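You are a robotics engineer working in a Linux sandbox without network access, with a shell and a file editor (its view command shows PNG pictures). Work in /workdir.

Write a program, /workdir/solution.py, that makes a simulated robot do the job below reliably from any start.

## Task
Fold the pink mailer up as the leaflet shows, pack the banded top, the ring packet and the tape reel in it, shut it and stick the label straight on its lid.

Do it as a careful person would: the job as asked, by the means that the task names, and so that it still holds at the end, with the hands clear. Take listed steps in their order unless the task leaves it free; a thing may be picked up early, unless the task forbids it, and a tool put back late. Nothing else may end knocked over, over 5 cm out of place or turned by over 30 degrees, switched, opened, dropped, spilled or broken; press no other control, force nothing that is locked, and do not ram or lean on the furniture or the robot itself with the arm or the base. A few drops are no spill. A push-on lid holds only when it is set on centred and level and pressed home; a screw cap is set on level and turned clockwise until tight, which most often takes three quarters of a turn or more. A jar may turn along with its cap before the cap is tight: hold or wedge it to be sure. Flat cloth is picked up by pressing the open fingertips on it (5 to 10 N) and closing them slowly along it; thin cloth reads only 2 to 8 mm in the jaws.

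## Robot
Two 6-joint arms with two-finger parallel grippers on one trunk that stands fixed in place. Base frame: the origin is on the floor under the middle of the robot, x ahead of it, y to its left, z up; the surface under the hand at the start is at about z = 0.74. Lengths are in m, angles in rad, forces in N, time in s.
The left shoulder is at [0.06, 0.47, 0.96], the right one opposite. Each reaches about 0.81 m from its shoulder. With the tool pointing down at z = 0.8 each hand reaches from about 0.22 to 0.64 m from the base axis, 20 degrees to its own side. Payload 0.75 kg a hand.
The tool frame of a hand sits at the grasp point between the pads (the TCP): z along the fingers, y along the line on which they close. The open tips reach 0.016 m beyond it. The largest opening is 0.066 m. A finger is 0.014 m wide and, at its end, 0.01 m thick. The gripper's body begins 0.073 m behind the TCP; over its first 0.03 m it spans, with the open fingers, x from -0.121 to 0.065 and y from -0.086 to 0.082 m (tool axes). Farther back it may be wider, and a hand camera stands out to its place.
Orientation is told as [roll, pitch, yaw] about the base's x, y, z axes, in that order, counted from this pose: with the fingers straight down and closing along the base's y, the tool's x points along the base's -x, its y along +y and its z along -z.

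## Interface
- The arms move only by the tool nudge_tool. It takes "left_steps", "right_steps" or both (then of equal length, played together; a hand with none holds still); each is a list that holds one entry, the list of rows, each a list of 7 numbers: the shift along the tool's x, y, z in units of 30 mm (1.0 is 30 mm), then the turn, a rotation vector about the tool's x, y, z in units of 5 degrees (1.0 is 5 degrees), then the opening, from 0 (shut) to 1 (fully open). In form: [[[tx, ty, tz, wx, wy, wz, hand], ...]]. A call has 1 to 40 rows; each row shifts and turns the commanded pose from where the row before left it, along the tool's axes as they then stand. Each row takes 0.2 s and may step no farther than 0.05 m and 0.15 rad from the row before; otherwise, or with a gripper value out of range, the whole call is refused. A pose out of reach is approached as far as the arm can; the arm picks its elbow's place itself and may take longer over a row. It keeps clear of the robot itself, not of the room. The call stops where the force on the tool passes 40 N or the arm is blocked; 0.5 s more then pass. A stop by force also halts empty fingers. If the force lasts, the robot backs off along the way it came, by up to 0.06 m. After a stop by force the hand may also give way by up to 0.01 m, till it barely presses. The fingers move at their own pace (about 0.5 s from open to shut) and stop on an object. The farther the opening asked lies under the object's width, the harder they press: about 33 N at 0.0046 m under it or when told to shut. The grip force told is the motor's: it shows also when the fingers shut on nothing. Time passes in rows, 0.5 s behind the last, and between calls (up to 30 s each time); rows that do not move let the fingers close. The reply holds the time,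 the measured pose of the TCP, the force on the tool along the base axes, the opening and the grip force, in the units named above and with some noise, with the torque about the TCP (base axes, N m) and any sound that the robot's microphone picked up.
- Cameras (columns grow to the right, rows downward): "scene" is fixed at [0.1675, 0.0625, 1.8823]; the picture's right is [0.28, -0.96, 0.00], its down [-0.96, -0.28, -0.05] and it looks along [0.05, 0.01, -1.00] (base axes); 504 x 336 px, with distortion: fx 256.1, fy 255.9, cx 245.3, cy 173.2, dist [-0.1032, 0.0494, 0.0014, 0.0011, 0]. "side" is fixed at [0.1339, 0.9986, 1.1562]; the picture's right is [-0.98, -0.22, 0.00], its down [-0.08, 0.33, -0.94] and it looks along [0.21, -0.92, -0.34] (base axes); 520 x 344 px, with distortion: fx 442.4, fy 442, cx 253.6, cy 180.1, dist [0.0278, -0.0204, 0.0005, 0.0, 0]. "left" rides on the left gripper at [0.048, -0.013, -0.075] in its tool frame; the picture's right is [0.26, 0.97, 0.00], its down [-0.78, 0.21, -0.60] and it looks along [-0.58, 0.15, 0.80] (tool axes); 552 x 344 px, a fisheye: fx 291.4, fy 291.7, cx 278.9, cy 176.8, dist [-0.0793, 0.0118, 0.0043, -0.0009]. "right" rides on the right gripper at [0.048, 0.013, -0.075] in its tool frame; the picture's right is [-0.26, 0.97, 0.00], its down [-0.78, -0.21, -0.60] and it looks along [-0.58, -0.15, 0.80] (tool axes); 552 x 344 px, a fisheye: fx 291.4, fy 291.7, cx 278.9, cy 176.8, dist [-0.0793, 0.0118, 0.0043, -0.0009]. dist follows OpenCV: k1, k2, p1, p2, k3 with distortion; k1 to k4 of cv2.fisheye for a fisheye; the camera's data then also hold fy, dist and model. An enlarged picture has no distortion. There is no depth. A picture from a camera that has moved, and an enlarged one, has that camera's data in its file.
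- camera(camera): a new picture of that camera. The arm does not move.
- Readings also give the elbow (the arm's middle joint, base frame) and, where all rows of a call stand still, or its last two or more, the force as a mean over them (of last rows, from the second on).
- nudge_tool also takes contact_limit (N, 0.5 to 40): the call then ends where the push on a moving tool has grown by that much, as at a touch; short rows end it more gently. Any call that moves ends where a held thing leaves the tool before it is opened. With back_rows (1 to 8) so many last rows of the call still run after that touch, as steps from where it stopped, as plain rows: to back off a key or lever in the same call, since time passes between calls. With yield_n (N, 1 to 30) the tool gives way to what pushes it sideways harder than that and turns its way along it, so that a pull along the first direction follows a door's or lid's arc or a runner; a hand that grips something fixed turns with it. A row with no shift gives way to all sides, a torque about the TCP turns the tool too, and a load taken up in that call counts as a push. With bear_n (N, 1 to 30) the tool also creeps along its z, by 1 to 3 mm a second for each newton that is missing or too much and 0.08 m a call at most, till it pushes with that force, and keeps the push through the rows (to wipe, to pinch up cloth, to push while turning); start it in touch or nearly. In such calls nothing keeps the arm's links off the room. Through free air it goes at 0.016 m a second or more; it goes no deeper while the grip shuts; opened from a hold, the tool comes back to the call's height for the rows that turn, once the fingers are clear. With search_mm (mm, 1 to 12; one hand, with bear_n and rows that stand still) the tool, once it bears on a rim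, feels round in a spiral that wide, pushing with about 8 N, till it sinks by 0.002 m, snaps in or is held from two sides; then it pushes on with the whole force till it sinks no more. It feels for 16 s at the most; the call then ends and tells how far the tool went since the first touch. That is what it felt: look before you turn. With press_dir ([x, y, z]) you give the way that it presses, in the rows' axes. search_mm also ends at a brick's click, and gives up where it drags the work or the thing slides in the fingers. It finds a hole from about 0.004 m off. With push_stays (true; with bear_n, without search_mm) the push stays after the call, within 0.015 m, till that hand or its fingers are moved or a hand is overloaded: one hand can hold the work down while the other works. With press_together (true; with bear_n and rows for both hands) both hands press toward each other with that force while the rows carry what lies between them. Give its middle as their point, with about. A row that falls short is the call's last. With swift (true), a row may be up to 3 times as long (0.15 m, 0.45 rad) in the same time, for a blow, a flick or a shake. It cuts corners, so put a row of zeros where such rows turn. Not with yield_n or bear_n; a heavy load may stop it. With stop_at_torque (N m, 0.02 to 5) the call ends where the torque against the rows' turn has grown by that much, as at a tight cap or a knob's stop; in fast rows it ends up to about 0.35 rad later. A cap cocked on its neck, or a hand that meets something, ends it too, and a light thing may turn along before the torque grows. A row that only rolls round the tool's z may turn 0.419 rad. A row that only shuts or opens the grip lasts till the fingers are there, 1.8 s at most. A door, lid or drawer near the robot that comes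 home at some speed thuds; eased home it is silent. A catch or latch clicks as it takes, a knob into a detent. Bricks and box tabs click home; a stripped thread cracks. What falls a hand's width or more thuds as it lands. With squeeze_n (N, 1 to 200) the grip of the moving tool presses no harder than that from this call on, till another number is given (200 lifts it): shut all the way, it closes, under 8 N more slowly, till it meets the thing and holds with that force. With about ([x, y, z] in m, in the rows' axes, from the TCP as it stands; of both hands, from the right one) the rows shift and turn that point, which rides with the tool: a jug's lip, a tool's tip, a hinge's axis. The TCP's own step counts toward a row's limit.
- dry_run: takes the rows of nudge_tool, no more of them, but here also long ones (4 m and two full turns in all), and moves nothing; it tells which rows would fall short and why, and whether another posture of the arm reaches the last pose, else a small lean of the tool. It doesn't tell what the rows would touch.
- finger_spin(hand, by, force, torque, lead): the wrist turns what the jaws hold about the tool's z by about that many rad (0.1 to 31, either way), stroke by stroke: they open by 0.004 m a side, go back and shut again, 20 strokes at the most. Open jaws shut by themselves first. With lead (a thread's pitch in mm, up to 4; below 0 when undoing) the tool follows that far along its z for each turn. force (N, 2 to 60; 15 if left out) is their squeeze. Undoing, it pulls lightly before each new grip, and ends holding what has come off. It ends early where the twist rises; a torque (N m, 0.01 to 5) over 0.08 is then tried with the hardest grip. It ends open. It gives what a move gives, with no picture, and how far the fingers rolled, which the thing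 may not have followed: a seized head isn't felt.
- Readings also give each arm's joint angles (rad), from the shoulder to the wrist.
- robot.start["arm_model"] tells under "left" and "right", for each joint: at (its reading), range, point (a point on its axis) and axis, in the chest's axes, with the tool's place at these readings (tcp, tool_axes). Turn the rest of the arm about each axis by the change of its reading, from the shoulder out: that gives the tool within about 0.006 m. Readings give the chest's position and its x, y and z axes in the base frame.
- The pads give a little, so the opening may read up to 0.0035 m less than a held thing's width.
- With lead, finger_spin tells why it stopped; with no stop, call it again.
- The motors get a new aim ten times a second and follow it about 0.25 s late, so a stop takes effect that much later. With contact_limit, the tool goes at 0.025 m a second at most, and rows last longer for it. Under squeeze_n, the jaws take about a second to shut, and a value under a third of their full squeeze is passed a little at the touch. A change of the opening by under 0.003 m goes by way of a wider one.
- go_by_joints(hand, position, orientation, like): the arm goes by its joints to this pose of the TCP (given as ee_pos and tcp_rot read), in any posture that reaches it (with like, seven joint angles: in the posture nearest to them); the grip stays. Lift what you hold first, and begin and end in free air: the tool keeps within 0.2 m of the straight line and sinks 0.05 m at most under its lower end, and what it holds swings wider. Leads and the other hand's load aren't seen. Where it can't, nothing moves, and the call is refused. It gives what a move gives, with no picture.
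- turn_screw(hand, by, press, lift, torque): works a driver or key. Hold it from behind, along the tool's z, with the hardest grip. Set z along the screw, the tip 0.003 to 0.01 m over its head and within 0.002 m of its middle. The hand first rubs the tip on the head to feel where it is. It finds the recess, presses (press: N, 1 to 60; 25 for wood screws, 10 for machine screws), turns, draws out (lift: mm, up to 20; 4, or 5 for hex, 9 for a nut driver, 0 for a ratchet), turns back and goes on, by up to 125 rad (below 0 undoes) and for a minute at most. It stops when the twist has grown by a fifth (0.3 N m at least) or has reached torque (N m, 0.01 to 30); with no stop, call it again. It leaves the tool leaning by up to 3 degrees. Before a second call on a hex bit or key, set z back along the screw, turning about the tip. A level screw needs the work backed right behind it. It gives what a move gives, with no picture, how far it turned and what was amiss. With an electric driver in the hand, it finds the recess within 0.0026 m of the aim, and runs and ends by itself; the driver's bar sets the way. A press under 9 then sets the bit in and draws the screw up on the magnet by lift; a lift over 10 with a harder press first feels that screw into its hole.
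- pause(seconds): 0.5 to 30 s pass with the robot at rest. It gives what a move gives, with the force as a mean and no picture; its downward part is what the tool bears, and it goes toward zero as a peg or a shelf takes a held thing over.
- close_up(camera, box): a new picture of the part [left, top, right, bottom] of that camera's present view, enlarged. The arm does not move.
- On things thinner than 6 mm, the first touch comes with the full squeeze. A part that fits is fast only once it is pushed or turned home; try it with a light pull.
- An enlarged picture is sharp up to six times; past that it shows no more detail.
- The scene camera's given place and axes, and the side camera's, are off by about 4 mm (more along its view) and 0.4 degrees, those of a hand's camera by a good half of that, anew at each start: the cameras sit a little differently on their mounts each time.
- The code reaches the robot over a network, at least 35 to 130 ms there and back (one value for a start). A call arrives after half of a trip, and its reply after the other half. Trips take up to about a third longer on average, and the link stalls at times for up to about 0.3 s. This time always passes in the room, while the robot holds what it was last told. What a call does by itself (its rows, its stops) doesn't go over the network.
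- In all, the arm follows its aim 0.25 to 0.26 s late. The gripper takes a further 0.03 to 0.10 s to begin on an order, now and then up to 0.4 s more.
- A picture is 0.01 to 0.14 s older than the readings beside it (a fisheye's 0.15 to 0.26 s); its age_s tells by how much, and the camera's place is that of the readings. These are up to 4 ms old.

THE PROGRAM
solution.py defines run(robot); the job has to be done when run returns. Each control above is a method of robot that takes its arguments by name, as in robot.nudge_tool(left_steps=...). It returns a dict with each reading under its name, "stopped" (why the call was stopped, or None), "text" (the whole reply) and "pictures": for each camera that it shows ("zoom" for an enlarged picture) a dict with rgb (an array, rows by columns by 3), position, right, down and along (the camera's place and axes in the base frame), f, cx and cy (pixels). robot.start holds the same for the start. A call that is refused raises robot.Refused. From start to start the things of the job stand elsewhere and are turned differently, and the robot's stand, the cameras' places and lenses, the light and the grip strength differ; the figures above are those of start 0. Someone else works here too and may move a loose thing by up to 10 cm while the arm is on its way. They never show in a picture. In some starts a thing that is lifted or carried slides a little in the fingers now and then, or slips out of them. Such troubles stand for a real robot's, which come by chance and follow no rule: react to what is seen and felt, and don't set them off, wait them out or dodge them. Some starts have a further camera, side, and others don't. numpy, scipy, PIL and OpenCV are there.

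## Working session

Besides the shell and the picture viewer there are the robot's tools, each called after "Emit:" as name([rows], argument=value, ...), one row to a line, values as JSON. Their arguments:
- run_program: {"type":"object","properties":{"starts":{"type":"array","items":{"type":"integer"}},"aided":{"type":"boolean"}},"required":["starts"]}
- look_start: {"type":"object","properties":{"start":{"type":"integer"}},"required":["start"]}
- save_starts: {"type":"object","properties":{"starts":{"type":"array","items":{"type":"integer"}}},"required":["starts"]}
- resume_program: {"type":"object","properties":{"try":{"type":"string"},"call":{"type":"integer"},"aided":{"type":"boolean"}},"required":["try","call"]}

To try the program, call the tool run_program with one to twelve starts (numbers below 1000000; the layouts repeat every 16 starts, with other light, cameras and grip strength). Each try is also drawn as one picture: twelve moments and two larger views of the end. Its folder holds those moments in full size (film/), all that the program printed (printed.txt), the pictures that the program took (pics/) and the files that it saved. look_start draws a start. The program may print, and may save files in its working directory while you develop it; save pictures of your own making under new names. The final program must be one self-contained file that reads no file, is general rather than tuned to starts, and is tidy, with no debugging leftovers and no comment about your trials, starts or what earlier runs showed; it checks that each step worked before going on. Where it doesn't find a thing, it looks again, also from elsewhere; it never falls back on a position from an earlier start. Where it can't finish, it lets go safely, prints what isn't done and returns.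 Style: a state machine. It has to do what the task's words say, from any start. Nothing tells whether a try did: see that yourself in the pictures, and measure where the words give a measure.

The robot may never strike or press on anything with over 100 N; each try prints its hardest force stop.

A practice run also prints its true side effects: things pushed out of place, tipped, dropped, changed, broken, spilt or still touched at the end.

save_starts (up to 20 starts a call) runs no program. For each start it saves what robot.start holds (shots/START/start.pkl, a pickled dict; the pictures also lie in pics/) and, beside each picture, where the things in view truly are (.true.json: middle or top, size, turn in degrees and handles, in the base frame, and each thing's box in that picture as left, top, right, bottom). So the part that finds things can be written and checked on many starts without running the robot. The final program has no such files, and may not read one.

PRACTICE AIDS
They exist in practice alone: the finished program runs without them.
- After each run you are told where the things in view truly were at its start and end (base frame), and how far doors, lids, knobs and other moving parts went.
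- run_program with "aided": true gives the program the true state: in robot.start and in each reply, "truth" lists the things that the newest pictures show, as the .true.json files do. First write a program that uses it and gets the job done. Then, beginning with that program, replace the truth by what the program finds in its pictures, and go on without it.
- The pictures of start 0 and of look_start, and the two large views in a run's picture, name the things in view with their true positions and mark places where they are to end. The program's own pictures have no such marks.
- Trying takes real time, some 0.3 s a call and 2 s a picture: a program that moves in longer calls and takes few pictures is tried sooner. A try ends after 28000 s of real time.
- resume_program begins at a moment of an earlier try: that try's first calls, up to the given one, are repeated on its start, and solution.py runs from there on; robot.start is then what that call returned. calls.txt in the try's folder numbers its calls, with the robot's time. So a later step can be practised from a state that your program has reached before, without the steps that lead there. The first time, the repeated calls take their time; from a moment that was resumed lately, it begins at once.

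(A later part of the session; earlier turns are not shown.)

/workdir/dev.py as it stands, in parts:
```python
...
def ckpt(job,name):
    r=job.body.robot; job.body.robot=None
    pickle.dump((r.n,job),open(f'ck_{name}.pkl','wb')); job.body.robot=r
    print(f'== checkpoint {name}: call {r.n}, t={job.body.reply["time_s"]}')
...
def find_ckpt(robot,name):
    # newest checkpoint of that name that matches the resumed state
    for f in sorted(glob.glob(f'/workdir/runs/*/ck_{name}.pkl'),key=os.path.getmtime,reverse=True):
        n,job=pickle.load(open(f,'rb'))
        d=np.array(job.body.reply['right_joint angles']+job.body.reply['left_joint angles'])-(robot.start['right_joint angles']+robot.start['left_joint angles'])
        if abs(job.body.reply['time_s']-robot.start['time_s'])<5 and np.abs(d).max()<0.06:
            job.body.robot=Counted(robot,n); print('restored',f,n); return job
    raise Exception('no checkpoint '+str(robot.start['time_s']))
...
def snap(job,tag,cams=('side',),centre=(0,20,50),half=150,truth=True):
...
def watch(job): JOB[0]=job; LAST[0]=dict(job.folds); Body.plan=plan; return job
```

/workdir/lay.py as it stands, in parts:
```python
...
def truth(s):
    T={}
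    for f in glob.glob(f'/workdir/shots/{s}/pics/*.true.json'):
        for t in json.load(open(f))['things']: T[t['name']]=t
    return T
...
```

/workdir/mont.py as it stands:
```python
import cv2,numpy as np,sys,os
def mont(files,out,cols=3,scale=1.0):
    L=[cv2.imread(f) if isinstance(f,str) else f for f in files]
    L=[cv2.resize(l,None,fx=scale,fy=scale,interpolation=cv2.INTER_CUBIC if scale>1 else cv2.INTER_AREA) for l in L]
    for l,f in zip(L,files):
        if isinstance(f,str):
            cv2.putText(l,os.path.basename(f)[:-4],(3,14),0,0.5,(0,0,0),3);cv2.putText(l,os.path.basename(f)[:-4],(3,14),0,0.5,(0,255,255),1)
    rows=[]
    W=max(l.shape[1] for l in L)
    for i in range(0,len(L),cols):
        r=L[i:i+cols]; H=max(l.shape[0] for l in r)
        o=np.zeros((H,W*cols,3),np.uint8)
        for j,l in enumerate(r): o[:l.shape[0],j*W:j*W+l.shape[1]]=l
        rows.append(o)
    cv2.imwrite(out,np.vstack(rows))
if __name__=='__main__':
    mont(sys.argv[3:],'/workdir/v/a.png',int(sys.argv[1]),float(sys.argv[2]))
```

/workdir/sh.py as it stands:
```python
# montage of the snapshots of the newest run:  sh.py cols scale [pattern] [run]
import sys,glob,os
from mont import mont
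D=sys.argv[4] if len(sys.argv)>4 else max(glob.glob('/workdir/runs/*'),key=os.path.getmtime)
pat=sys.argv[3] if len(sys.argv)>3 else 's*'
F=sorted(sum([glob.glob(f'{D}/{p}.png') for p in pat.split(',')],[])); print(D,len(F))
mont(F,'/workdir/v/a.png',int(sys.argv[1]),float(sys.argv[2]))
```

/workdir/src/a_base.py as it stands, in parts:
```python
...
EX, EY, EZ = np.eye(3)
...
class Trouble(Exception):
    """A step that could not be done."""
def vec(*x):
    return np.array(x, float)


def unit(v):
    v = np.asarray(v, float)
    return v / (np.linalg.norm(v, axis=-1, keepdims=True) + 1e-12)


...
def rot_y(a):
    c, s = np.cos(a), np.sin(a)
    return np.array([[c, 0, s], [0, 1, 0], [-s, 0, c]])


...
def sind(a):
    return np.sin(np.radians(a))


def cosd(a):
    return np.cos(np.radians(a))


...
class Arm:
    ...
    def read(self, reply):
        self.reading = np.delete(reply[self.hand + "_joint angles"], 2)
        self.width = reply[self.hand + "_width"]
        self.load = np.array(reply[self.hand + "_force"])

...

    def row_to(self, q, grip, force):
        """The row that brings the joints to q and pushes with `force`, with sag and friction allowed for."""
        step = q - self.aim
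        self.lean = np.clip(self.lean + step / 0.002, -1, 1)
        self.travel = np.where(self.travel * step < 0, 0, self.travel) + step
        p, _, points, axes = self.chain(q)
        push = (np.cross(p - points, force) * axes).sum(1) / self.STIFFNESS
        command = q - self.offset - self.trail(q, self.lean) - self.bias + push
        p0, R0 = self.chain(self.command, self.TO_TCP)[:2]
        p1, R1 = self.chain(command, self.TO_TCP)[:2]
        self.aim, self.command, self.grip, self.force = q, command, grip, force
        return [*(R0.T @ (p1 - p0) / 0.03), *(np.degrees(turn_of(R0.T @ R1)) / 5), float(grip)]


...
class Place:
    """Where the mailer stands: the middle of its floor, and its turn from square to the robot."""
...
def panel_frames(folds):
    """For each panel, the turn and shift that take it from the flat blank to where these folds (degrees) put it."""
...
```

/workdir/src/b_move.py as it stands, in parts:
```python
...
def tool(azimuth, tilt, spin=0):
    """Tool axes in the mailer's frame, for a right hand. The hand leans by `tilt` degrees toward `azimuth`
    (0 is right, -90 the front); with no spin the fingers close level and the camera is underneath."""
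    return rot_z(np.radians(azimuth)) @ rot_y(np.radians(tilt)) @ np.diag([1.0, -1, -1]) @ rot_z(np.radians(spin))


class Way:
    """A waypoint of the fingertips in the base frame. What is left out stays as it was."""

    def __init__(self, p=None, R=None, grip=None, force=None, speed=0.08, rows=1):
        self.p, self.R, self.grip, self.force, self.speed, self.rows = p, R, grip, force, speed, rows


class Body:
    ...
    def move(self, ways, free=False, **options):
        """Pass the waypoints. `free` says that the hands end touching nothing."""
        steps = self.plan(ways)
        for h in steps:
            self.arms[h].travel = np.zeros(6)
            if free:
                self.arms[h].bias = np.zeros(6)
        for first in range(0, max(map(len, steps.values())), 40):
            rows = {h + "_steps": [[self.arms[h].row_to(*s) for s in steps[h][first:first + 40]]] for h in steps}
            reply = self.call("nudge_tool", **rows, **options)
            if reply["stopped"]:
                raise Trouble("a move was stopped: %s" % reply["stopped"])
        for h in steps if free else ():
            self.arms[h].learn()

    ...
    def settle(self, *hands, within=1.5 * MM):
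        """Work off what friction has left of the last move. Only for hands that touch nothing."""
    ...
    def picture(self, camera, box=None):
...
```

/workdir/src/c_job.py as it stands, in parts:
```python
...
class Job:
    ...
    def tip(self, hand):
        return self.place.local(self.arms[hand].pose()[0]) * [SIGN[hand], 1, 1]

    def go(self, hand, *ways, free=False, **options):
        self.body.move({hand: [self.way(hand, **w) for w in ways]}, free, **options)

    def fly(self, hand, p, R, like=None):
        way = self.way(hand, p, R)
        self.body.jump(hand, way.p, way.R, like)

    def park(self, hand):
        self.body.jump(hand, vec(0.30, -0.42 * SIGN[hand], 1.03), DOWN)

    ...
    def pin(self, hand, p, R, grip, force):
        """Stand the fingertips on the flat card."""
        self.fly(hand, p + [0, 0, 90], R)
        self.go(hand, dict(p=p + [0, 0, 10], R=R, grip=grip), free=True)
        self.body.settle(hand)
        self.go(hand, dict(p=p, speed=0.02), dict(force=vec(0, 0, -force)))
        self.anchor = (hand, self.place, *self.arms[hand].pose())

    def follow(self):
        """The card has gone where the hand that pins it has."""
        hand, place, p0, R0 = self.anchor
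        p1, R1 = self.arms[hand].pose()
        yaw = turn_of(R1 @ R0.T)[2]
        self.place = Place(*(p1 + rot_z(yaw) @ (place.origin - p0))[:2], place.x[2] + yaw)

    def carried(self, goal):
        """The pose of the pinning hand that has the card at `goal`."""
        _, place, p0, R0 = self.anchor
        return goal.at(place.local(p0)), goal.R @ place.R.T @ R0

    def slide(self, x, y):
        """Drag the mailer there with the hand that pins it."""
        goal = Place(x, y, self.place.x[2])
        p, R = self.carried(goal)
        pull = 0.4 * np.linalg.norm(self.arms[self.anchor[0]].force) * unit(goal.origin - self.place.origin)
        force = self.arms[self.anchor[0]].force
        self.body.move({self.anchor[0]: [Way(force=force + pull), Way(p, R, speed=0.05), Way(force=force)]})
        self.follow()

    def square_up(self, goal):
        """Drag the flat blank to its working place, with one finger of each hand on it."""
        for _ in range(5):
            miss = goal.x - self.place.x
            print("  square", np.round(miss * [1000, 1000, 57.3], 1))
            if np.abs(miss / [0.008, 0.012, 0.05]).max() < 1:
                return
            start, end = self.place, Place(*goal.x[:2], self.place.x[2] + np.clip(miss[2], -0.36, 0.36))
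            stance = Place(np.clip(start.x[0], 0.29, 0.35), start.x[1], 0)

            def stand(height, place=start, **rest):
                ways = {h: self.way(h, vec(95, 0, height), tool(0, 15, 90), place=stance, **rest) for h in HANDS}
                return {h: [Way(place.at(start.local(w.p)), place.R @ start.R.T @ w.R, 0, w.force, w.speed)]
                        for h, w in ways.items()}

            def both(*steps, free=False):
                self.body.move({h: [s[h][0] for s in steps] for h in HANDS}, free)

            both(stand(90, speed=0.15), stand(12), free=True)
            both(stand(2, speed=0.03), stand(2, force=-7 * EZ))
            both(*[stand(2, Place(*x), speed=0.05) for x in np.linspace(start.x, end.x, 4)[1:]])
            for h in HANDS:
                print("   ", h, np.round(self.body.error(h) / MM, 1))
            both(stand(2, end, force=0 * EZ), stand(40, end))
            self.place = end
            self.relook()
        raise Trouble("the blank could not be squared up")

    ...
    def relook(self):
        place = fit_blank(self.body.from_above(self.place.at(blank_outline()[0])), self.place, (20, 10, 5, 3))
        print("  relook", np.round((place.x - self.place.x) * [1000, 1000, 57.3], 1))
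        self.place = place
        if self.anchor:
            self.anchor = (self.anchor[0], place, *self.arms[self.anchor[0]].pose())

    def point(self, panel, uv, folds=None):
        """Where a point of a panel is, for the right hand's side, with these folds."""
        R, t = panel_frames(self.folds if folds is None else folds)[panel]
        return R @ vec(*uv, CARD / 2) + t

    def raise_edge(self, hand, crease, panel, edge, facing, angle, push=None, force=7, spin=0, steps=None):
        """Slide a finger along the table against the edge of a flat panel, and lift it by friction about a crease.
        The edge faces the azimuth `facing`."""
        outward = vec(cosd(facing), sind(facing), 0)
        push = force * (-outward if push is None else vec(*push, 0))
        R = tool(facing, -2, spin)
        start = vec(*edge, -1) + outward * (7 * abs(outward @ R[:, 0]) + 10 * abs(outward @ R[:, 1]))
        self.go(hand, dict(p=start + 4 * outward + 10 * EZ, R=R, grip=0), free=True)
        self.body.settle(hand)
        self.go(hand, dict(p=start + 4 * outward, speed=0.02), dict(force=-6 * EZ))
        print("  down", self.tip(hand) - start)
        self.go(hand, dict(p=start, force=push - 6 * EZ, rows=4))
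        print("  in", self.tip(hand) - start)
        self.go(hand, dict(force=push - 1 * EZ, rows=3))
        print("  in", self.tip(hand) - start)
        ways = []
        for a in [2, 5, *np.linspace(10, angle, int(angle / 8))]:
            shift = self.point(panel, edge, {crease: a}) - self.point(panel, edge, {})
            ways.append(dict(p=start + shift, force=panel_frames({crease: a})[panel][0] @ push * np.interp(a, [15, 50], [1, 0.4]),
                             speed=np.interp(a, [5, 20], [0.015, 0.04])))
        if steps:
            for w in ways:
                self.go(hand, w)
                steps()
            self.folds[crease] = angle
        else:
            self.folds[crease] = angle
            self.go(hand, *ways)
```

Emit:
resume_program(try="021_start5", call=52, aided=true)

```text
start 5: the program crashed; ended at 103 s after 33 calls; force stops 1, the hardest at 40 N; side effects: none; picture: runs/022_start5/film.png
truly, at the start (base frame, m): pink mailer middle [0.334, 0.048, 0.741], turned -101.0 degrees; banded top middle [0.447, 0.372, 0.757], turned -83.0 degrees; pink mailer inside top [0.338, 0.047, 0.743], turned -101.0 degrees; ring packet middle [0.372, 0.389, 0.757], turned -95.0 degrees; tape reel middle [0.304, 0.341, 0.757], turned -87.0 degrees; label middle [0.325, -0.325, 0.815], turned -90.0 degrees; small green board middle [0.378, 0.369, 0.744], turned -87.0 degrees; pink mailer left inner wall middle [0.373, 0.243, 0.741], turned to 0.0 degrees (shut 90.0, open 0.0); pink mailer left wall top middle [0.365, 0.205, 0.741], turned to 0.0 degrees (shut 90.0, open 0.0); pink mailer right outer wall middle [0.31, -0.07, 0.741], turned to -0.0 degrees (shut 90.0, open 0.0); pink mailer right front ear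 middle [0.232, -0.035, 0.741], turned to -0.0 degrees (shut 90.0, open 0.0); pink mailer right wall top middle [0.302, -0.109, 0.741], turned to 0.0 degrees (shut 90.0, open 0.0); pink mailer front wall middle [0.25, 0.065, 0.741], turned to -0.0 degrees (shut 90.0, open 0.0); pink mailer left outer wall middle [0.357, 0.166, 0.741], turned to -0.0 degrees (shut 90.0, open 0.0); pink mailer right back ear middle [0.396, -0.068, 0.741], turned to 0.0 degrees (shut 90.0, open 0.0); pink mailer right inner wall middle [0.295, -0.147, 0.741], turned to 0.0 degrees (shut 90.0, open 0.0)
truly, at the end (base frame, m): pink mailer middle [0.305, 0.027, 0.742], turned -93.0 degrees; banded top middle [0.447, 0.372, 0.757], turned -83.0 degrees; pink mailer inside top [0.309, 0.027, 0.743], turned -93.0 degrees; ring packet middle [0.372, 0.389, 0.757], turned -95.0 degrees; tape reel middle [0.304, 0.341, 0.757], turned -87.0 degrees; label middle [0.325, -0.325, 0.815], turned -90.0 degrees; pink mailer left outer wall middle [0.311, 0.147, 0.742], turned to 0.0 degrees (shut 90.0, open 0.0); pink mailer front wall middle [0.22, 0.031, 0.742], turned to 0.1 degrees (shut 90.0, open 0.0); pink mailer back wall middle [0.391, 0.023, 0.742], turned to 0.0 degrees (shut 90.0, open 0.0); pink mailer left front ear middle [0.226, 0.133, 0.742], turned to 0.1 degrees (shut 90.0, open 0.0); pink mailer left back ear middle [0.394, 0.125, 0.742], turned to 0.1 degrees (shut 90.0, open 0.0); pink mailer left wall top middle [0.313, 0.187, 0.742], turned to 0.1 degrees (shut 90.0, open 0.0); pink mailer right inner wall middle [0.296, -0.171, 0.742], turned to -0.0 degrees (shut 90.0, open 0.0); pink mailer right wall top middle [0.298, -0.133, 0.742], turned to 0.0 degrees (shut 90.0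, open 0.0); pink mailer right outer wall middle [0.3, -0.093, 0.742], turned to 0.0 degrees (shut 90.0, open 0.0); pink mailer right back ear middle [0.384, -0.078, 0.742], turned to 0.6 degrees (shut 90.0, open 0.0)
truly, parts that move: pink mailer left inner wall turns from 90 (shut) to 0 (open) degrees: 0 at the start, 0 to 0 on the way, 0 at the end; pink mailer left wall top turns from 90 (shut) to 0 (open) degrees: 0 at the start, 0 to 0.1 on the way, 0.1 at the end; pink mailer right outer wall turns from 90 (shut) to 0 (open) degrees: -0 at the start, -0 to 0.1 on the way, 0 at the end; pink mailer right front ear turns from 90 (shut) to 0 (open) degrees: -0 at the start, -0 to -0 on the way, 0 at the end; pink mailer right wall top turns from 90 (shut) to 0 (open) degrees: 0 at the start, 0 to 0.1 on the way, 0 at the end; pink mailer front wall turns from 90 (shut) to 0 (open) degrees: -0 at the start, -0 to 0.1 on the way, 0.1 at the end; pink mailer left outer wall turns from 90 (shut) to 0 (open) degrees: -0 at the start, -0 to -0 on the way, 0 at the end; pink mailer right back ear turns from 90 (shut) to 0 (open) degrees: 0 at the start, 0 to 5.5 on the way, 0.6 at the end
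  [66] near: l:brk-Rbrk=-12
  in [ 0.454 -1.129  0.459]
  [67] near: l:brk-Rbrk=-11
[69] 01 c: L[-38 -2 4] e[ 1 0 -1] F[-1 -3 25] w0 R[116 116 -1] e[ 1 -2 -2] F[-6 13 -4] w0  | box [-6 -7  1] yaw -0.1 tilt 0
  [70] near: l:brk-Rbrk=-9
[71] 02 c: L[-38 -3 4] e[ 1 -1 -1] F[-3 -3 26] w0 R[118 113 1] e[ 2 -4 -4] F[-4 11 -6] w0  RBE=3 | box [-5 -8  1] yaw -0.1 tilt 0
  [72] near: l:brk-Rbrk=-11
[73] 03 c: L[-38 -3 4] e[ 1 -1 -1] F[-3 -2 24] w0 R[118 113 5] e[ 3 -4 -5] F[-6 13 -6] w0  BW=2 RBE=6 | box [-5 -8  1] yaw -0.1 tilt 0
  [74] near: l:brk-Rbrk=-13
[75] 04 c: L[-38 -3 4] e[ 1 -1 -1] F[-2 -2 23] w0 R[106 92 11] e[ -9 -22 -8] F[-7 6 -6] w0  RBE=1 | box [-5 -8  1] yaw -1.1 tilt 0
  [76] near: l:brk-Rbrk=-13
[77] 05 c: L[-38 -3 4] e[ 1 -1 -1] F[-2 -1 24] w0 R[108 92 18] e[ -7 -18 -9] F[-9 7 -6] w0  RBE=1 | box [-5 -8  1] yaw -1.1 tilt 0
  [78] near: l:brk-Rbrk=-11
[79] 06 c: L[-38 -3 4] e[ 1 -1 -1] F[-1 -1 23] w0 R[111 92 30] e[ -4 -13 -6] F[-8 8 -4] w0  RBE=1 | box [-5 -8  1] yaw -1.1 tilt 0
  [80] near: l:brk-Rbrk=-13
[81] 07 c: L[-38 -3 4] e[ 1 -1 -1] F[-1 -1 24] w0 R[113 90 38] e[-2 -9 -5] F[-8 7 -5] w0  RBE=1 | box [-5 -8  1] yaw -1.1 tilt 0
  [82] near: l:brk-Rbrk=-1
[84] 08 back free: L[-37 -3 4] e[ 2 0 -1] F[-2 -2 24] w0 R[201 59 99] e[ 1 -1 -1] F[-6 5 -3] w0  RBE=1 | box [-5 -8  1] yaw -1.1 tilt 0
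  [85] near: l:fing-back=6
  [85] STOP stopped in row 6 (left hand): the force on the tool passed its limit at 40 N (the readings are from after the stop); the commanded pose is now the measured one
Traceback (most recent call last):
  File "solution.py", line 14, in run
    job.slide(0.39,0.02); job.unpin(); job.relook(); job.pin(l,vec(40,0,5),tool(0,20,0),0,22)
    ~~~~~~~~~^^^^^^^^^^^
  File "/workdir/src/c_job.py", line 120, in slide
    self.body.move({self.anchor[0]: [Way(force=force + pull), Way(p, R, speed=0.05), Way(force=force)]})
    ~~~~~~~~~~~~~~^^^^^^^^^^^^^^^^^^^^^^^^^^^^^^^^^^^^^^^^^^^^^^^^^^^^^^^^^^^^^^^^^^^^^^^^^^^^^^^^^^^^^^
  File "/workdir/src/b_move.py", line 90, in move
    raise Trouble("a move was stopped: %s" % reply["stopped"])
job.Trouble: a move was stopped: stopped in row 6 (left hand): the force on the tool passed its limit at 40 N (the readings are from after the stop); the commanded pose is now the measured one
```

```bash
cd /workdir; head -12 runs/022_start5/printed.txt | cut -c1-160; python sh.py 3 0.8 's01*,s03*,s04*'
```

```text
restored /workdir/runs/021_start5/ck_square.pkl 52
  relook [ 1.9  1.2 -0.8]
== checkpoint pinned: call 60, t=82.8
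  [62] near: l:brk-Rbrk=-7
  [64] near: l:brk-Rbrk=-8
  down [2.023 3.497 0.254]
  [65] near: l:brk-Rbrk=-12
  in [ 2.124  2.587 -0.297]
  [66] near: l:brk-Rbrk=-12
  in [ 0.454 -1.129  0.459]
  [67] near: l:brk-Rbrk=-11
[69] 01 c: L[-38 -2 4] e[ 1 0 -1] F[-1 -3 25] w0 R[116 116 -1] e[ 1 -2 -2] F[-6 13 -4] w0  | box [-6 -7  1] yaw -0.1 tilt 0
/workdir/runs/022_start5 3
```

View /workdir/v/a.png

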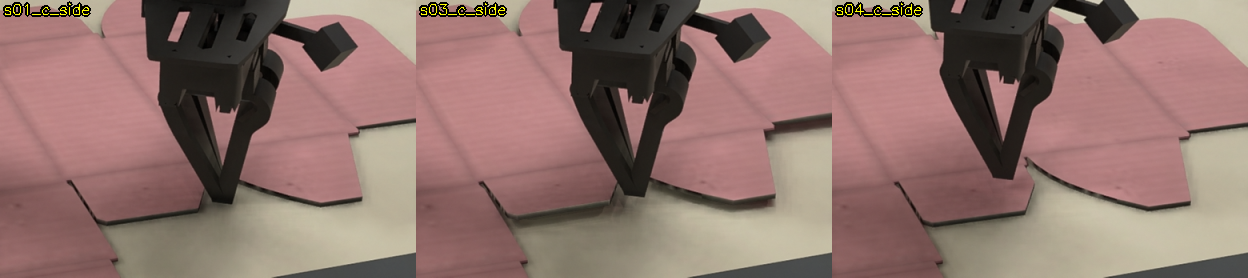

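```bash
cd /workdir; python - <<'EOF'
s=open('src/c_job.py').read()
a=s.index("    def raise_edge(self")
s=s[:a]+'''    def raise_edge(self, hand, crease, panel, edge, facing, R, force, angle, steps=None):
        """Slide a finger along the table against the edge of a flat panel, and lift it by friction about a crease.
        The edge faces the azimuth `facing`."""
        outward = vec(cosd(facing), sind(facing), 0)
        push = -force * outward
        start = vec(*edge, -1) + outward * support(R, outward) + EZ * support(R, EZ)
        self.go(hand, dict(p=start + 4 * outward + 10 * EZ, R=R, grip=0), free=True)
        self.body.settle(hand)
        self.go(hand, dict(p=start + 4 * outward, speed=0.02), dict(force=-4 * EZ))
        print("  down", self.tip(hand) - start)
        self.go(hand, dict(p=start, force=1.5 * push - 4 * EZ, rows=3), dict(force=1.5 * push - EZ, rows=3))
        print("  in", self.tip(hand) - start)
        ways = []
        for a in [2, 5, *np.linspace(10, angle, int(angle / 8))]:
            shift = self.point(panel, edge, {crease: a}) - self.point(panel, edge, {})
            ways.append(dict(p=start + shift, force=panel_frames({crease: a})[panel][0] @ push,
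                             speed=np.interp(a, [2, 15], [0.02, 0.06])))
        if steps:
            for part in (ways[:2], ways[2:4], ways[4:]):
                self.go(hand, *part)
                steps()
            self.folds[crease] = angle
        else:
            self.folds[crease] = angle
            self.go(hand, *ways)
'''
a=s.index("    def slide(self"); b=s.index("    def square_up(self")
s=s[:a]+'''    def slide(self, x, y):
        """Drag the mailer there with the hand that pins it."""
        hand, goal = self.anchor[0], Place(x, y, self.place.x[2])
        pull = 3 * unit(goal.origin - self.place.origin)
        self.body.move({hand: [Way(force=pull - 10 * EZ), Way(*self.carried(goal), speed=0.05), Way(force=-10 * EZ)]})
        self.follow()

'''+s[b:]
open('src/c_job.py','w').write(s)
s=open('src/b_move.py').read()
s=s.replace('''class Way:''','''def support(R, direction):
    """How far (mm) the end of the shut fingertips reaches from its middle in a direction."""
    return 7 * abs(direction @ R[:, 0]) + 10 * abs(direction @ R[:, 1])


class Way:''')
s=s.replace('''                raise Trouble("a move was stopped''','''                for h in steps:
                    self.arms[h].halted()
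                raise Trouble("a move was stopped''')
open('src/b_move.py','w').write(s)
s=open('src/a_base.py').read()
s=s.replace('''    def row_to(self''','''    def halted(self):
        """After a stop, the commanded pose is the measured one."""
        self.command, self.aim, self.force, self.lean = self.reading, self.q, np.zeros(3), np.zeros(6)

    def row_to(self''')
open('src/a_base.py','w').write(s)
EOF
cat > solution.py <<'EOF'
import sys; sys.path.insert(0,'/workdir')
from dev import *
def run(robot):
    job=watch(find_ckpt(robot,'square'))
    b=job.body; h='right'; l='left'
    job.park(h)
    job.pin(l,vec(40,0,3),tool(0,8,180),0.8,22); job.relook(); ckpt(job,'pinned')
    st=lambda:snap(job,'c',('side',),(60,200,50),110)
    R=tool(0,-2,0)@np.eye(3); R=rot_y(np.radians(-2))@tool(-90,25,0)
    job.fly(h,vec(81,228,80),R)
    job.raise_edge(h,'back','tuck',(67,230),0,R,3.5,50,steps=st)
    job.go(h,dict(p=job.tip(h)+[15,0,0],force=0*EZ),dict(p=job.tip(h)+[30,0,40]),dict(p=vec(200,60,200)))
    job.folds['back']=22
    snap(job,'back free',('side','scene'),(0,50,80),220)
    job.slide(0.39,0.02); job.go(l,dict(force=-22*EZ)); ckpt(job,'back1')
    st=lambda:snap(job,'f',('side',),(45,-110,30),70)
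    R=tool(-90,-2,0)
    job.fly(h,vec(45,-132,80),R)
    job.raise_edge(h,'front','front',(45,-121.3),-90,R,6,55,steps=st)
    job.go(h,dict(p=job.tip(h)+[0,-25,0],force=0*EZ),dict(p=vec(200,-100,150)))
    job.folds['front']=22
    snap(job,'front free',('side','scene'),(0,0,50),150); ckpt(job,'front1')
EOF
cat > pr.sh <<'EOF'
#!/bin/bash
# newest run's printed text and a montage: pr.sh cols scale pattern
D=$(ls -dt /workdir/runs/* | head -1); cut -c1-200 $D/printed.txt | head -${4:-0}; python /workdir/sh.py $1 $2 "$3"
EOF
chmod +x pr.sh
```

```text
(no output)
```

Emit:
resume_program(try="021_start5", call=52, aided=true)

```text
start 5: the program ran to its end; ended at 123 s after 41 calls; force stops 0; side effects: order box is still touched; picture: runs/023_start5/film.png
truly, at the start (base frame, m): pink mailer middle [0.334, 0.048, 0.741], turned -101.0 degrees; banded top middle [0.447, 0.372, 0.757], turned -83.0 degrees; pink mailer inside top [0.338, 0.047, 0.743], turned -101.0 degrees; ring packet middle [0.372, 0.389, 0.757], turned -95.0 degrees; tape reel middle [0.304, 0.341, 0.757], turned -87.0 degrees; label middle [0.325, -0.325, 0.815], turned -90.0 degrees; small green board middle [0.378, 0.369, 0.744], turned -87.0 degrees; pink mailer left inner wall middle [0.373, 0.243, 0.741], turned to 0.0 degrees (shut 90.0, open 0.0); pink mailer left wall top middle [0.365, 0.205, 0.741], turned to 0.0 degrees (shut 90.0, open 0.0); pink mailer right outer wall middle [0.31, -0.07, 0.741], turned to -0.0 degrees (shut 90.0, open 0.0); pink mailer right front ear middle [0.232, -0.035, 0.741], turned to -0.0 degrees (shut 90.0, open 0.0); pink mailer right wall top middle [0.302, -0.109, 0.741], turned to 0.0 degrees (shut 90.0, open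 0.0); pink mailer front wall middle [0.25, 0.065, 0.741], turned to -0.0 degrees (shut 90.0, open 0.0); pink mailer left outer wall middle [0.357, 0.166, 0.741], turned to -0.0 degrees (shut 90.0, open 0.0); pink mailer right back ear middle [0.396, -0.068, 0.741], turned to 0.0 degrees (shut 90.0, open 0.0); pink mailer right inner wall middle [0.295, -0.147, 0.741], turned to 0.0 degrees (shut 90.0, open 0.0)
truly, at the end (base frame, m): pink mailer middle [0.364, 0.018, 0.741], turned -93.0 degrees; banded top middle [0.447, 0.372, 0.757], turned -83.0 degrees; pink mailer inside top [0.368, 0.018, 0.743], turned -93.0 degrees; ring packet middle [0.372, 0.389, 0.757], turned -95.0 degrees; tape reel middle [0.304, 0.341, 0.757], turned -87.0 degrees; label middle [0.325, -0.325, 0.815], turned -90.0 degrees; pink mailer left outer wall middle [0.371, 0.138, 0.742], turned to 0.0 degrees (shut 90.0, open 0.0); pink mailer back wall middle [0.449, 0.013, 0.741], turned to 0.0 degrees (shut 90.0, open 0.0); pink mailer left back ear middle [0.454, 0.115, 0.742], turned to 0.1 degrees (shut 90.0, open 0.0); pink mailer front wall middle [0.279, 0.023, 0.742], turned to 0.0 degrees (shut 90.0, open 0.0); pink mailer left front ear middle [0.286, 0.124, 0.742], turned to 0.1 degrees (shut 90.0, open 0.0); pink mailer left wall top middle [0.373, 0.178, 0.742], turned to 0.1 degrees (shut 90.0, open 0.0); pink mailer left inner wall middle [0.376, 0.216, 0.742], turned to -0.0 degrees (shut 90.0, open 0.0); pink mailer right outer wall middle [0.357, -0.102, 0.742], turned to 0.2 degrees (shut 90.0, open 0.0); pink mailer right back ear middle [0.442, -0.088, 0.742], turned to 0.0 degrees (shut 90.0, open 0.0); pink mailer lid middle [0.533, 0.008, 0.742], turned to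 -0.0 degrees (shut 90.0, open 0.0)
truly, parts that move: pink mailer left inner wall turns from 90 (shut) to 0 (open) degrees: 0 at the start, 0 to 0 on the way, -0 at the end; pink mailer left wall top turns from 90 (shut) to 0 (open) degrees: 0 at the start, 0 to 0.1 on the way, 0.1 at the end; pink mailer right outer wall turns from 90 (shut) to 0 (open) degrees: -0 at the start, -0 to 0.2 on the way, 0.2 at the end; pink mailer right front ear turns from 90 (shut) to 0 (open) degrees: -0 at the start, -0 to -0 on the way, 0 at the end; pink mailer right wall top turns from 90 (shut) to 0 (open) degrees: 0 at the start, -0.1 to 0.1 on the way, -0.1 at the end; pink mailer front wall turns from 90 (shut) to 0 (open) degrees: -0 at the start, -0 to 0.2 on the way, 0 at the end; pink mailer left outer wall turns from 90 (shut) to 0 (open) degrees: -0 at the start, -0 to 0.1 on the way, 0 at the end; pink mailer right back ear turns from 90 (shut) to 0 (open) degrees: 0 at the start, 0 to 0 on the way, 0 at the end
restored /workdir/runs/021_start5/ck_square.pkl 52
  relook [ 1.9  1.  -0.8]
== checkpoint pinned: call 60, t=84.3
  down [ 5.553 -1.064 -1.422]
  in [-3.081 -0.402 -0.169]
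[68] 01 c: L[-40 -2 2] e[-1 0 -1] F[-6 -4 30] w53 R[ 73 228 16] e[-4 -2 -2] F[-11 12 -6] w0  BW=3 L=2 | box [-6 -6  1] yaw 0.9 tilt 0
[70] 02 c: L[-40 -2 3] e[-1 0 0] F[-4 -5 30] w53 R[ 64 214 59] e[-13 -7 1] F[-13 10 -4] w0  | box [-6 -6  1] yaw 0.9 tilt 0
[72] 03 c: L[-40 -2 3] e[-1 0 0] F[-5 -3 30] w53 R[ 66 156 141] e[-11 -9 0] F[-10 7 -2] w0  | box [-6 -6  1] yaw 0.9 tilt 0
[75] 04 back free: L[-40 -2 3] e[-1 0 0] F[-3 -3 32] w53 R[198 60 199] e[-2 0 -1] F[-5 3 -3] w0  | box [-6 -6  1] yaw 0.9 tilt 0
  [76] near: l:fing-lid=-1 l:fing-back=-0
== checkpoint back1: call 77, t=108.0
  [79] near: l:cam-Rbrk=-5
  [83] near: l:cam-Rbrk=-6 r:cam-plate=2
  down [-0.42  -2.524  3.898]
  [84] near: l:cam-Rbrk=-6 r:cam-plate=3 l:rail-Rrail=5
  in [ 2.708 16.874  3.018]
  [85] near: l:cam-Rbrk=-5 l:rail-Rrail=4 r:cam-plate=6
[86] 05 f: L[-40 -2 2] e[ 8 -8 0] F[-3 -8 30] w52 R[ 49 -104 8] e[ 4 24 3] F[-7 3 -5] w0  | box [ -5 -16   1] yaw 0.2 tilt 0
  [87] near: l:cam-Rbrk=-4 l:rail-Rrail=1
[88] 06 f: L[-40 -2 2] e[ 8 -8 0] F[-4 -8 29] w52 R[ 51 -105 22] e[ 6 19 -1] F[-1 0 -6] w0  | box [ -5 -16   1] yaw 0.2 tilt 0
  [89] near: l:rail-Rrail=-3
[90] 07 f: L[-40 -2 2] e[ 8 -9 0] F[-4 -9 29] w52 R[ 53 -84 54] e[ 8 13 -4] F[ 0 1 -4] w0  | box [ -5 -16   1] yaw 0.2 tilt 0
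[93] 08 front free: L[-40 -2 3] e[ 8 -8 0] F[-3 -8 28] w52 R[200 -99 150] e[0 1 0] F[-6 5 -2] w0  | box [ -5 -16   1] yaw 0.2 tilt 0
== checkpoint front1: call 93, t=123.2
```

```bash
cd /workdir; python - <<'EOF'
s=open('src/c_job.py').read()
a=s.index("        self.go(hand, dict(p=start, force=1.5")
s=s[:a]+'''        ways = [dict(p=start, force=1.3 * push - 4 * EZ, rows=2), dict(force=1.3 * push - EZ, rows=2)]
        for a in [3, *np.linspace(10, angle, int(angle / 10))]:
            shift = self.point(panel, edge, {crease: a}) - self.point(panel, edge, {})
            ways.append(dict(p=start + shift, force=panel_frames({crease: a})[panel][0] @ push, speed=speed))
        self.folds[crease] = angle
        self.go(hand, *ways)
'''
s=s.replace("R, force, angle, steps=None","R, force, angle, speed=0.18")
open('src/c_job.py','w').write(s)
EOF
cat > solution.py <<'EOF'
import sys; sys.path.insert(0,'/workdir')
from dev import *
def run(robot):
    job=find_ckpt(robot,'pinned')
    b=job.body; h='right'; l='left'
    R=rot_y(np.radians(-1))@tool(-90,25,0)
    job.fly(h,vec(81,228,80),R)
    for P in (3.5,5.5):
        job.raise_edge(h,'back','tuck',(67,230),0,R,P,40)
        snap(job,'up',('side',),(60,200,50),110)
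        job.go(h,dict(p=job.tip(h)+[25,0,0],force=0*EZ),dict(p=vec(100,228,60)))
        snap(job,'free',('side',),(60,200,50),110)
        if b.robot.truth['pink mailer back wall']['now']>3: break
    job.go(h,dict(p=vec(200,60,200)))
    job.slide(0.40,0.02); job.go(l,dict(force=-22*EZ))
    t=b.picture('scene'); m=b.robot.truth['pink mailer']; job.place=Place(m['centre'][0]+0.0065,m['centre'][1]-0.0055,np.radians(m['yaw']+90-0.2)); print(job.place.x)
    R=tool(-90,-1,0)
    job.fly(h,vec(55,-132,80),R)
    for P in (6,9):
        job.raise_edge(h,'front','front',(55,-121.3),-90,R,P,40)
        snap(job,'up',('side',),(45,-110,30),70)
        job.go(h,dict(p=job.tip(h)+[0,-25,0],force=0*EZ),dict(p=vec(55,-135,40)))
        snap(job,'free',('side',),(45,-110,30),70)
        if b.robot.truth['pink mailer front wall']['now']>3: break
EOF
```

```text
(no output)
```

Emit:
resume_program(try="023_start5", call=60, aided=true)

```text
start 5: the program ran to its end; ended at 129 s after 37 calls; force stops 0; side effects: order box is still touched; picture: runs/024_start5/film.png
truly, at the start (base frame, m): pink mailer middle [0.334, 0.048, 0.741], turned -101.0 degrees; banded top middle [0.447, 0.372, 0.757], turned -83.0 degrees; pink mailer inside top [0.338, 0.047, 0.743], turned -101.0 degrees; ring packet middle [0.372, 0.389, 0.757], turned -95.0 degrees; tape reel middle [0.304, 0.341, 0.757], turned -87.0 degrees; label middle [0.325, -0.325, 0.815], turned -90.0 degrees; small green board middle [0.378, 0.369, 0.744], turned -87.0 degrees; pink mailer left inner wall middle [0.373, 0.243, 0.741], turned to 0.0 degrees (shut 90.0, open 0.0); pink mailer left wall top middle [0.365, 0.205, 0.741], turned to 0.0 degrees (shut 90.0, open 0.0);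 pink mailer right outer wall middle [0.31, -0.07, 0.741], turned to -0.0 degrees (shut 90.0, open 0.0); pink mailer right front ear middle [0.232, -0.035, 0.741], turned to -0.0 degrees (shut 90.0, open 0.0); pink mailer right wall top middle [0.302, -0.109, 0.741], turned to 0.0 degrees (shut 90.0, open 0.0); pink mailer front wall middle [0.25, 0.065, 0.741], turned to -0.0 degrees (shut 90.0, open 0.0); pink mailer left outer wall middle [0.357, 0.166, 0.741], turned to -0.0 degrees (shut 90.0, open 0.0); pink mailer right back ear middle [0.396, -0.068, 0.741], turned to 0.0 degrees (shut 90.0, open 0.0); pink mailer right inner wall middle [0.295, -0.147, 0.741], turned to 0.0 degrees (shut 90.0, open 0.0)
truly, at the end (base frame, m): pink mailer middle [0.382, 0.019, 0.741], turned -91.0 degrees; banded top middle [0.447, 0.372, 0.757], turned -83.0 degrees; pink mailer inside top [0.386, 0.019, 0.743], turned -91.0 degrees; ring packet middle [0.372, 0.389, 0.757], turned -95.0 degrees; tape reel middle [0.304, 0.341, 0.757], turned -87.0 degrees; label middle [0.325, -0.325, 0.815], turned -90.0 degrees; pink mailer left outer wall middle [0.384, 0.139, 0.741], turned to 0.0 degrees (shut 90.0, open 0.0); pink mailer back wall middle [0.467, 0.017, 0.745], turned to 5.7 degrees (shut 90.0, open 0.0); pink mailer front wall middle [0.297, 0.02, 0.742], turned to 0.8 degrees (shut 90.0, open 0.0); pink mailer left back ear middle [0.467, 0.119, 0.745], turned to 0.0 degrees (shut 90.0, open 0.0); pink mailer right front ear middle [0.296, -0.081, 0.742], turned to 0.0 degrees (shut 90.0, open 0.0); pink mailer left front ear middle [0.3, 0.122, 0.742], turned to 0.1 degrees (shut 90.0, open 0.0); pink mailer left wall top middle [0.385, 0.179, 0.742], turned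 to 0.1 degrees (shut 90.0, open 0.0); pink mailer left inner wall middle [0.385, 0.217, 0.742], turned to -0.0 degrees (shut 90.0, open 0.0); pink mailer right outer wall middle [0.38, -0.101, 0.742], turned to 0.6 degrees (shut 90.0, open 0.0); pink mailer right back ear middle [0.464, -0.084, 0.745], turned to 0.0 degrees (shut 90.0, open 0.0)
truly, parts that move: pink mailer left inner wall turns from 90 (shut) to 0 (open) degrees: 0 at the start, 0 to 0 on the way, -0 at the end; pink mailer left wall top turns from 90 (shut) to 0 (open) degrees: 0 at the start, 0 to 0.1 on the way, 0.1 at the end; pink mailer right outer wall turns from 90 (shut) to 0 (open) degrees: -0 at the start, -0 to 0.6 on the way, 0.6 at the end; pink mailer right front ear turns from 90 (shut) to 0 (open) degrees: -0 at the start, -0 to -0 on the way, 0 at the end; pink mailer right wall top turns from 90 (shut) to 0 (open) degrees: 0 at the start, -0.1 to 0.1 on the way, -0.1 at the end; pink mailer front wall turns from 90 (shut) to 0 (open) degrees: -0 at the start, -0 to 0.9 on the way, 0.8 at the end; pink mailer left outer wall turns from 90 (shut) to 0 (open) degrees: -0 at the start, -0 to 0.1 on the way, 0 at the end; pink mailer right back ear turns from 90 (shut) to 0 (open) degrees: 0 at the start, 0 to 0 on the way, 0 at the end
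restored /workdir/runs/023_start5/ck_pinned.pkl 60
  down [ 5.072  0.789 -0.322]
[67] 01 up: L[-40 -2 3] e[-1 0 0] F[-6 -3 30] w53 R[ 62 181 120] e[-15 -7 1] F[-11 7 -2] w0  L=-1 | box [-6 -6  1] yaw 0.9 tilt 0
[69] 02 free: L[-40 -2 2] e[-1 0 -1] F[-5 -4 31] w53 R[100 231 59] e[ 0 3 -1] F[ 8 -8 3] w0  L=-1 | box [-6 -6  1] yaw 0.9 tilt 0
  down [ 4.434 -0.44  -0.192]
[76] 03 up: L[-40 -1 3] e[-1 1 0] F[-3 -3 31] w53 R[ 59 173 121] e[-18 -14 3] F[-12 7 -2] w0  BW=4 L=-2 | box [-6 -5  1] yaw 0.9 tilt 0
[78] 04 free: L[-40 -1 3] e[-1 1 0] F[-4 -4 31] w53 R[100 228 60] e[0 0 0] F[ 7 -8 2] w0  BW=4 L=-2 | box [-6 -5  1] yaw 0.9 tilt 0
[ 0.38   0.012 -0.073]
  down [ 1.179 -4.478  0.163]
[87] 05 up: L[-42 9 3] e[ 8 -7 1] F[-2 -7 28] w53 R[ 62 -95 42] e[ 7 16 -4] F[-2 1 -5] w0  BW=6 FW=1 | box [-5 -5  1] yaw 0.2 tilt 0
[89] 06 free: L[-42 9 3] e[ 8 -7 1] F[-3 -7 28] w53 R[ 55 -134 40] e[0 1 0] F[ 7 -2 1] w0  BW=6 FW=1 | box [-5 -5  1] yaw 0.2 tilt 0
  down [ 1.258 -4.298  0.15 ]
[95] 07 up: L[-44 13 3] e[ 5 -2 1] F[-1 -4 26] w53 R[ 64 -86 41] e[ 9 25 -5] F[-1 0 -6] w0  BW=6 FW=1 ROW=1 | box [-7  2  1] yaw 3.2 tilt 0
[97] 08 free: L[-44 13 3] e[ 5 -2 1] F[ 0 -4 27] w53 R[ 53 -135 40] e[-2 0 0] F[-2 2 -2] w0  BW=6 FW=1 ROW=1 | box [-7  2  1] yaw 3.2 tilt 0
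```

```bash
cd /workdir; cat > solution.py <<'EOF'
import sys; sys.path.insert(0,'/workdir')
from dev import *
def run(robot):
    job=find_ckpt(robot,'back1')
    b=job.body; h='right'; l='left'; a=job.arms[h]
    job.relook(); print(job.place.x)
    def ang(n):
        b.picture('right'); t=b.robot.truth['pink mailer '+n]; return t['now'] if t['n']==b.robot.n else np.nan
    R=tool(-90,-1,0)
    job.fly(h,vec(55,-132,80),R)
    for R,P,reach in ((tool(-90,-1,0),5,7),(tool(-90,-1,90),5,10)):
        start=vec(55,-121.3-reach,-1); out=vec(0,-1,0)
        job.go(h,dict(p=start+out*6+40*EZ,force=0*EZ),dict(p=start+4*out+10*EZ,R=R,grip=0),free=True); b.settle(h)
        job.go(h,dict(p=start+4*out,speed=0.02),dict(force=-4*EZ)); tip(job,h,'down')
        job.go(h,dict(p=start,force=-P*out-4*EZ,rows=2),dict(force=-P*out-EZ,rows=2)); tip(job,h,'in')
        for z in (0,1.5,3,4.5,6,8,10,12,15):
            job.go(h,dict(p=start+z*EZ,force=-P*out)); f=ang('front wall'); tip(job,h,'%.1f FW %.1f = %.1f mm'%(z,f,72.3*sind(f)))
            if job.tip(h)[1]>start[1]+8: break
        job.go(h,dict(p=start+30*EZ))
EOF
```

```text
(no output)
```

Emit:
resume_program(try="023_start5", call=77, aided=true)

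```text
start 5: the program ran to its end; ended at 126 s after 18 calls; force stops 0; side effects: order box is still touched; picture: runs/025_start5/film.png
truly, at the start (base frame, m): pink mailer middle [0.334, 0.048, 0.741], turned -101.0 degrees; banded top middle [0.447, 0.372, 0.757], turned -83.0 degrees; pink mailer inside top [0.338, 0.047, 0.743], turned -101.0 degrees; ring packet middle [0.372, 0.389, 0.757], turned -95.0 degrees; tape reel middle [0.304, 0.341, 0.757], turned -87.0 degrees; label middle [0.325, -0.325, 0.815], turned -90.0 degrees; small green board middle [0.378, 0.369, 0.744], turned -87.0 degrees; pink mailer left inner wall middle [0.373, 0.243, 0.741], turned to 0.0 degrees (shut 90.0, open 0.0); pink mailer left wall top middle [0.365, 0.205, 0.741], turned to 0.0 degrees (shut 90.0, open 0.0); pink mailer right outer wall middle [0.31, -0.07, 0.741], turned to -0.0 degrees (shut 90.0, open 0.0); pink mailer right front ear middle [0.232, -0.035, 0.741], turned to -0.0 degrees (shut 90.0, open 0.0); pink mailer right wall top middle [0.302, -0.109, 0.741], turned to 0.0 degrees (shut 90.0, open 0.0); pink mailer front wall middle [0.25, 0.065, 0.741], turned to -0.0 degrees (shut 90.0, open 0.0); pink mailer left outer wall middle [0.357, 0.166, 0.741], turned to -0.0 degrees (shut 90.0, open 0.0); pink mailer right back ear middle [0.396, -0.068, 0.741], turned to 0.0 degrees (shut 90.0, open 0.0); pink mailer right inner wall middle [0.295, -0.147, 0.741], turned to 0.0 degrees (shut 90.0, open 0.0)
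truly, at the end (base frame, m): pink mailer middle [0.363, 0.018, 0.741], turned -93.0 degrees; banded top middle [0.447, 0.372, 0.757], turned -83.0 degrees; pink mailer inside top [0.367, 0.018, 0.743], turned -93.0 degrees; ring packet middle [0.372, 0.389, 0.757], turned -95.0 degrees; tape reel middle [0.304, 0.341, 0.757], turned -87.0 degrees; label middle [0.325, -0.325, 0.815], turned -90.0 degrees; pink mailer left outer wall middle [0.37, 0.138, 0.742], turned to 0.0 degrees (shut 90.0, open 0.0); pink mailer right front ear middle [0.273, -0.078, 0.742], turned to 0.0 degrees (shut 90.0, open 0.0); pink mailer front wall middle [0.278, 0.023, 0.742], turned to 0.2 degrees (shut 90.0, open 0.0); pink mailer back wall middle [0.449, 0.013, 0.741], turned to 0.0 degrees (shut 90.0, open 0.0); pink mailer left back ear middle [0.453, 0.114, 0.742], turned to 0.1 degrees (shut 90.0, open 0.0); pink mailer left front ear middle [0.285, 0.124, 0.742], turned to 0.1 degrees (shut 90.0, open 0.0); pink mailer left wall top middle [0.372, 0.178, 0.742], turned to 0.1 degrees (shut 90.0, open 0.0); pink mailer right outer wall middle [0.356, -0.102, 0.742], turned to 0.2 degrees (shut 90.0, open 0.0); pink mailer left inner wall middle [0.375, 0.216, 0.742], turned to -0.0 degrees (shut 90.0, open 0.0); pink mailer right wall top middle [0.354, -0.142, 0.742], turned to -0.1 degrees (shut 90.0, open 0.0)
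truly, parts that move: pink mailer left inner wall turns from 90 (shut) to 0 (open) degrees: 0 at the start, 0 to 0 on the way, -0 at the end; pink mailer left wall top turns from 90 (shut) to 0 (open) degrees: 0 at the start, 0 to 0.1 on the way, 0.1 at the end; pink mailer right outer wall turns from 90 (shut) to 0 (open) degrees: -0 at the start, -0 to 0.2 on the way, 0.2 at the end; pink mailer right front ear turns from 90 (shut) to 0 (open) degrees: -0 at the start, -0 to -0 on the way, 0 at the end; pink mailer right wall top turns from 90 (shut) to 0 (open) degrees: 0 at the start, -0.1 to 0 on the way, -0.1 at the end; pink mailer front wall turns from 90 (shut) to 0 (open) degrees: -0 at the start, -0 to 0.2 on the way, 0.2 at the end; pink mailer left outer wall turns from 90 (shut) to 0 (open) degrees: -0 at the start, -0 to 0.1 on the way, 0 at the end; pink mailer right back ear turns from 90 (shut) to 0 (open) degrees: 0 at the start, 0 to 0 on the way, 0 at the end
restored /workdir/runs/023_start5/ck_back1.pkl 77
  relook [-11.7  -0.6  -0.7]
[ 0.368  0.012 -0.068]
  [82] right hand out of reach, approached as far as the arm can: row 2 (row 2: the arm would meet the robot's body; short by 0.004 m and 0.0 rad)
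    down R [  55.  -132.1    5.3] dq [ -3 -13  -1   6  15  -9] F [ 3 -1  2]
    in R [  57.  -110.4    6.6] dq [-30 -12  -8 -22   9  -4] F [0 0 0]
    0.0 FW 0.2 = 0.3 mm R [  57.  -110.4    6.6] dq [-30 -12  -8 -22   9  -4] F [ 2 -1  0]
  [91] right hand out of reach, approached as far as the arm can: row 1 (row 1: the arm would meet the robot's body; short by 0.004 m and 0.0 rad)
    down R [  53.7 -134.9   12.1] dq [ -1 -28  -1   2  22   2] F [1 0 3]
    in R [  57.  -110.7   13.2] dq [-36 -24 -13 -20  26  -2] F [ 4 -1  1]
    0.0 FW 0.2 = 0.3 mm R [  56.9 -110.8   13.2] dq [-35 -24 -13 -22  26  -2] F [ 5 -2  0]
```

```bash
cd /workdir; sed -i 's/R=tool(-90,-1,0)/R=tool(90,1,0)/; s/((tool(-90,-1,0),5,7),(tool(-90,-1,90),5,10))/((tool(90,1,0),5,7),(tool(90,6,0),5,7))/; s/job.fly(h,vec(55,-132,80),R)/job.fly(h,vec(55,-132,80),R,vec(1,0.5,1.5,0,1,-2))/' solution.py
```

```text
(no output)
```

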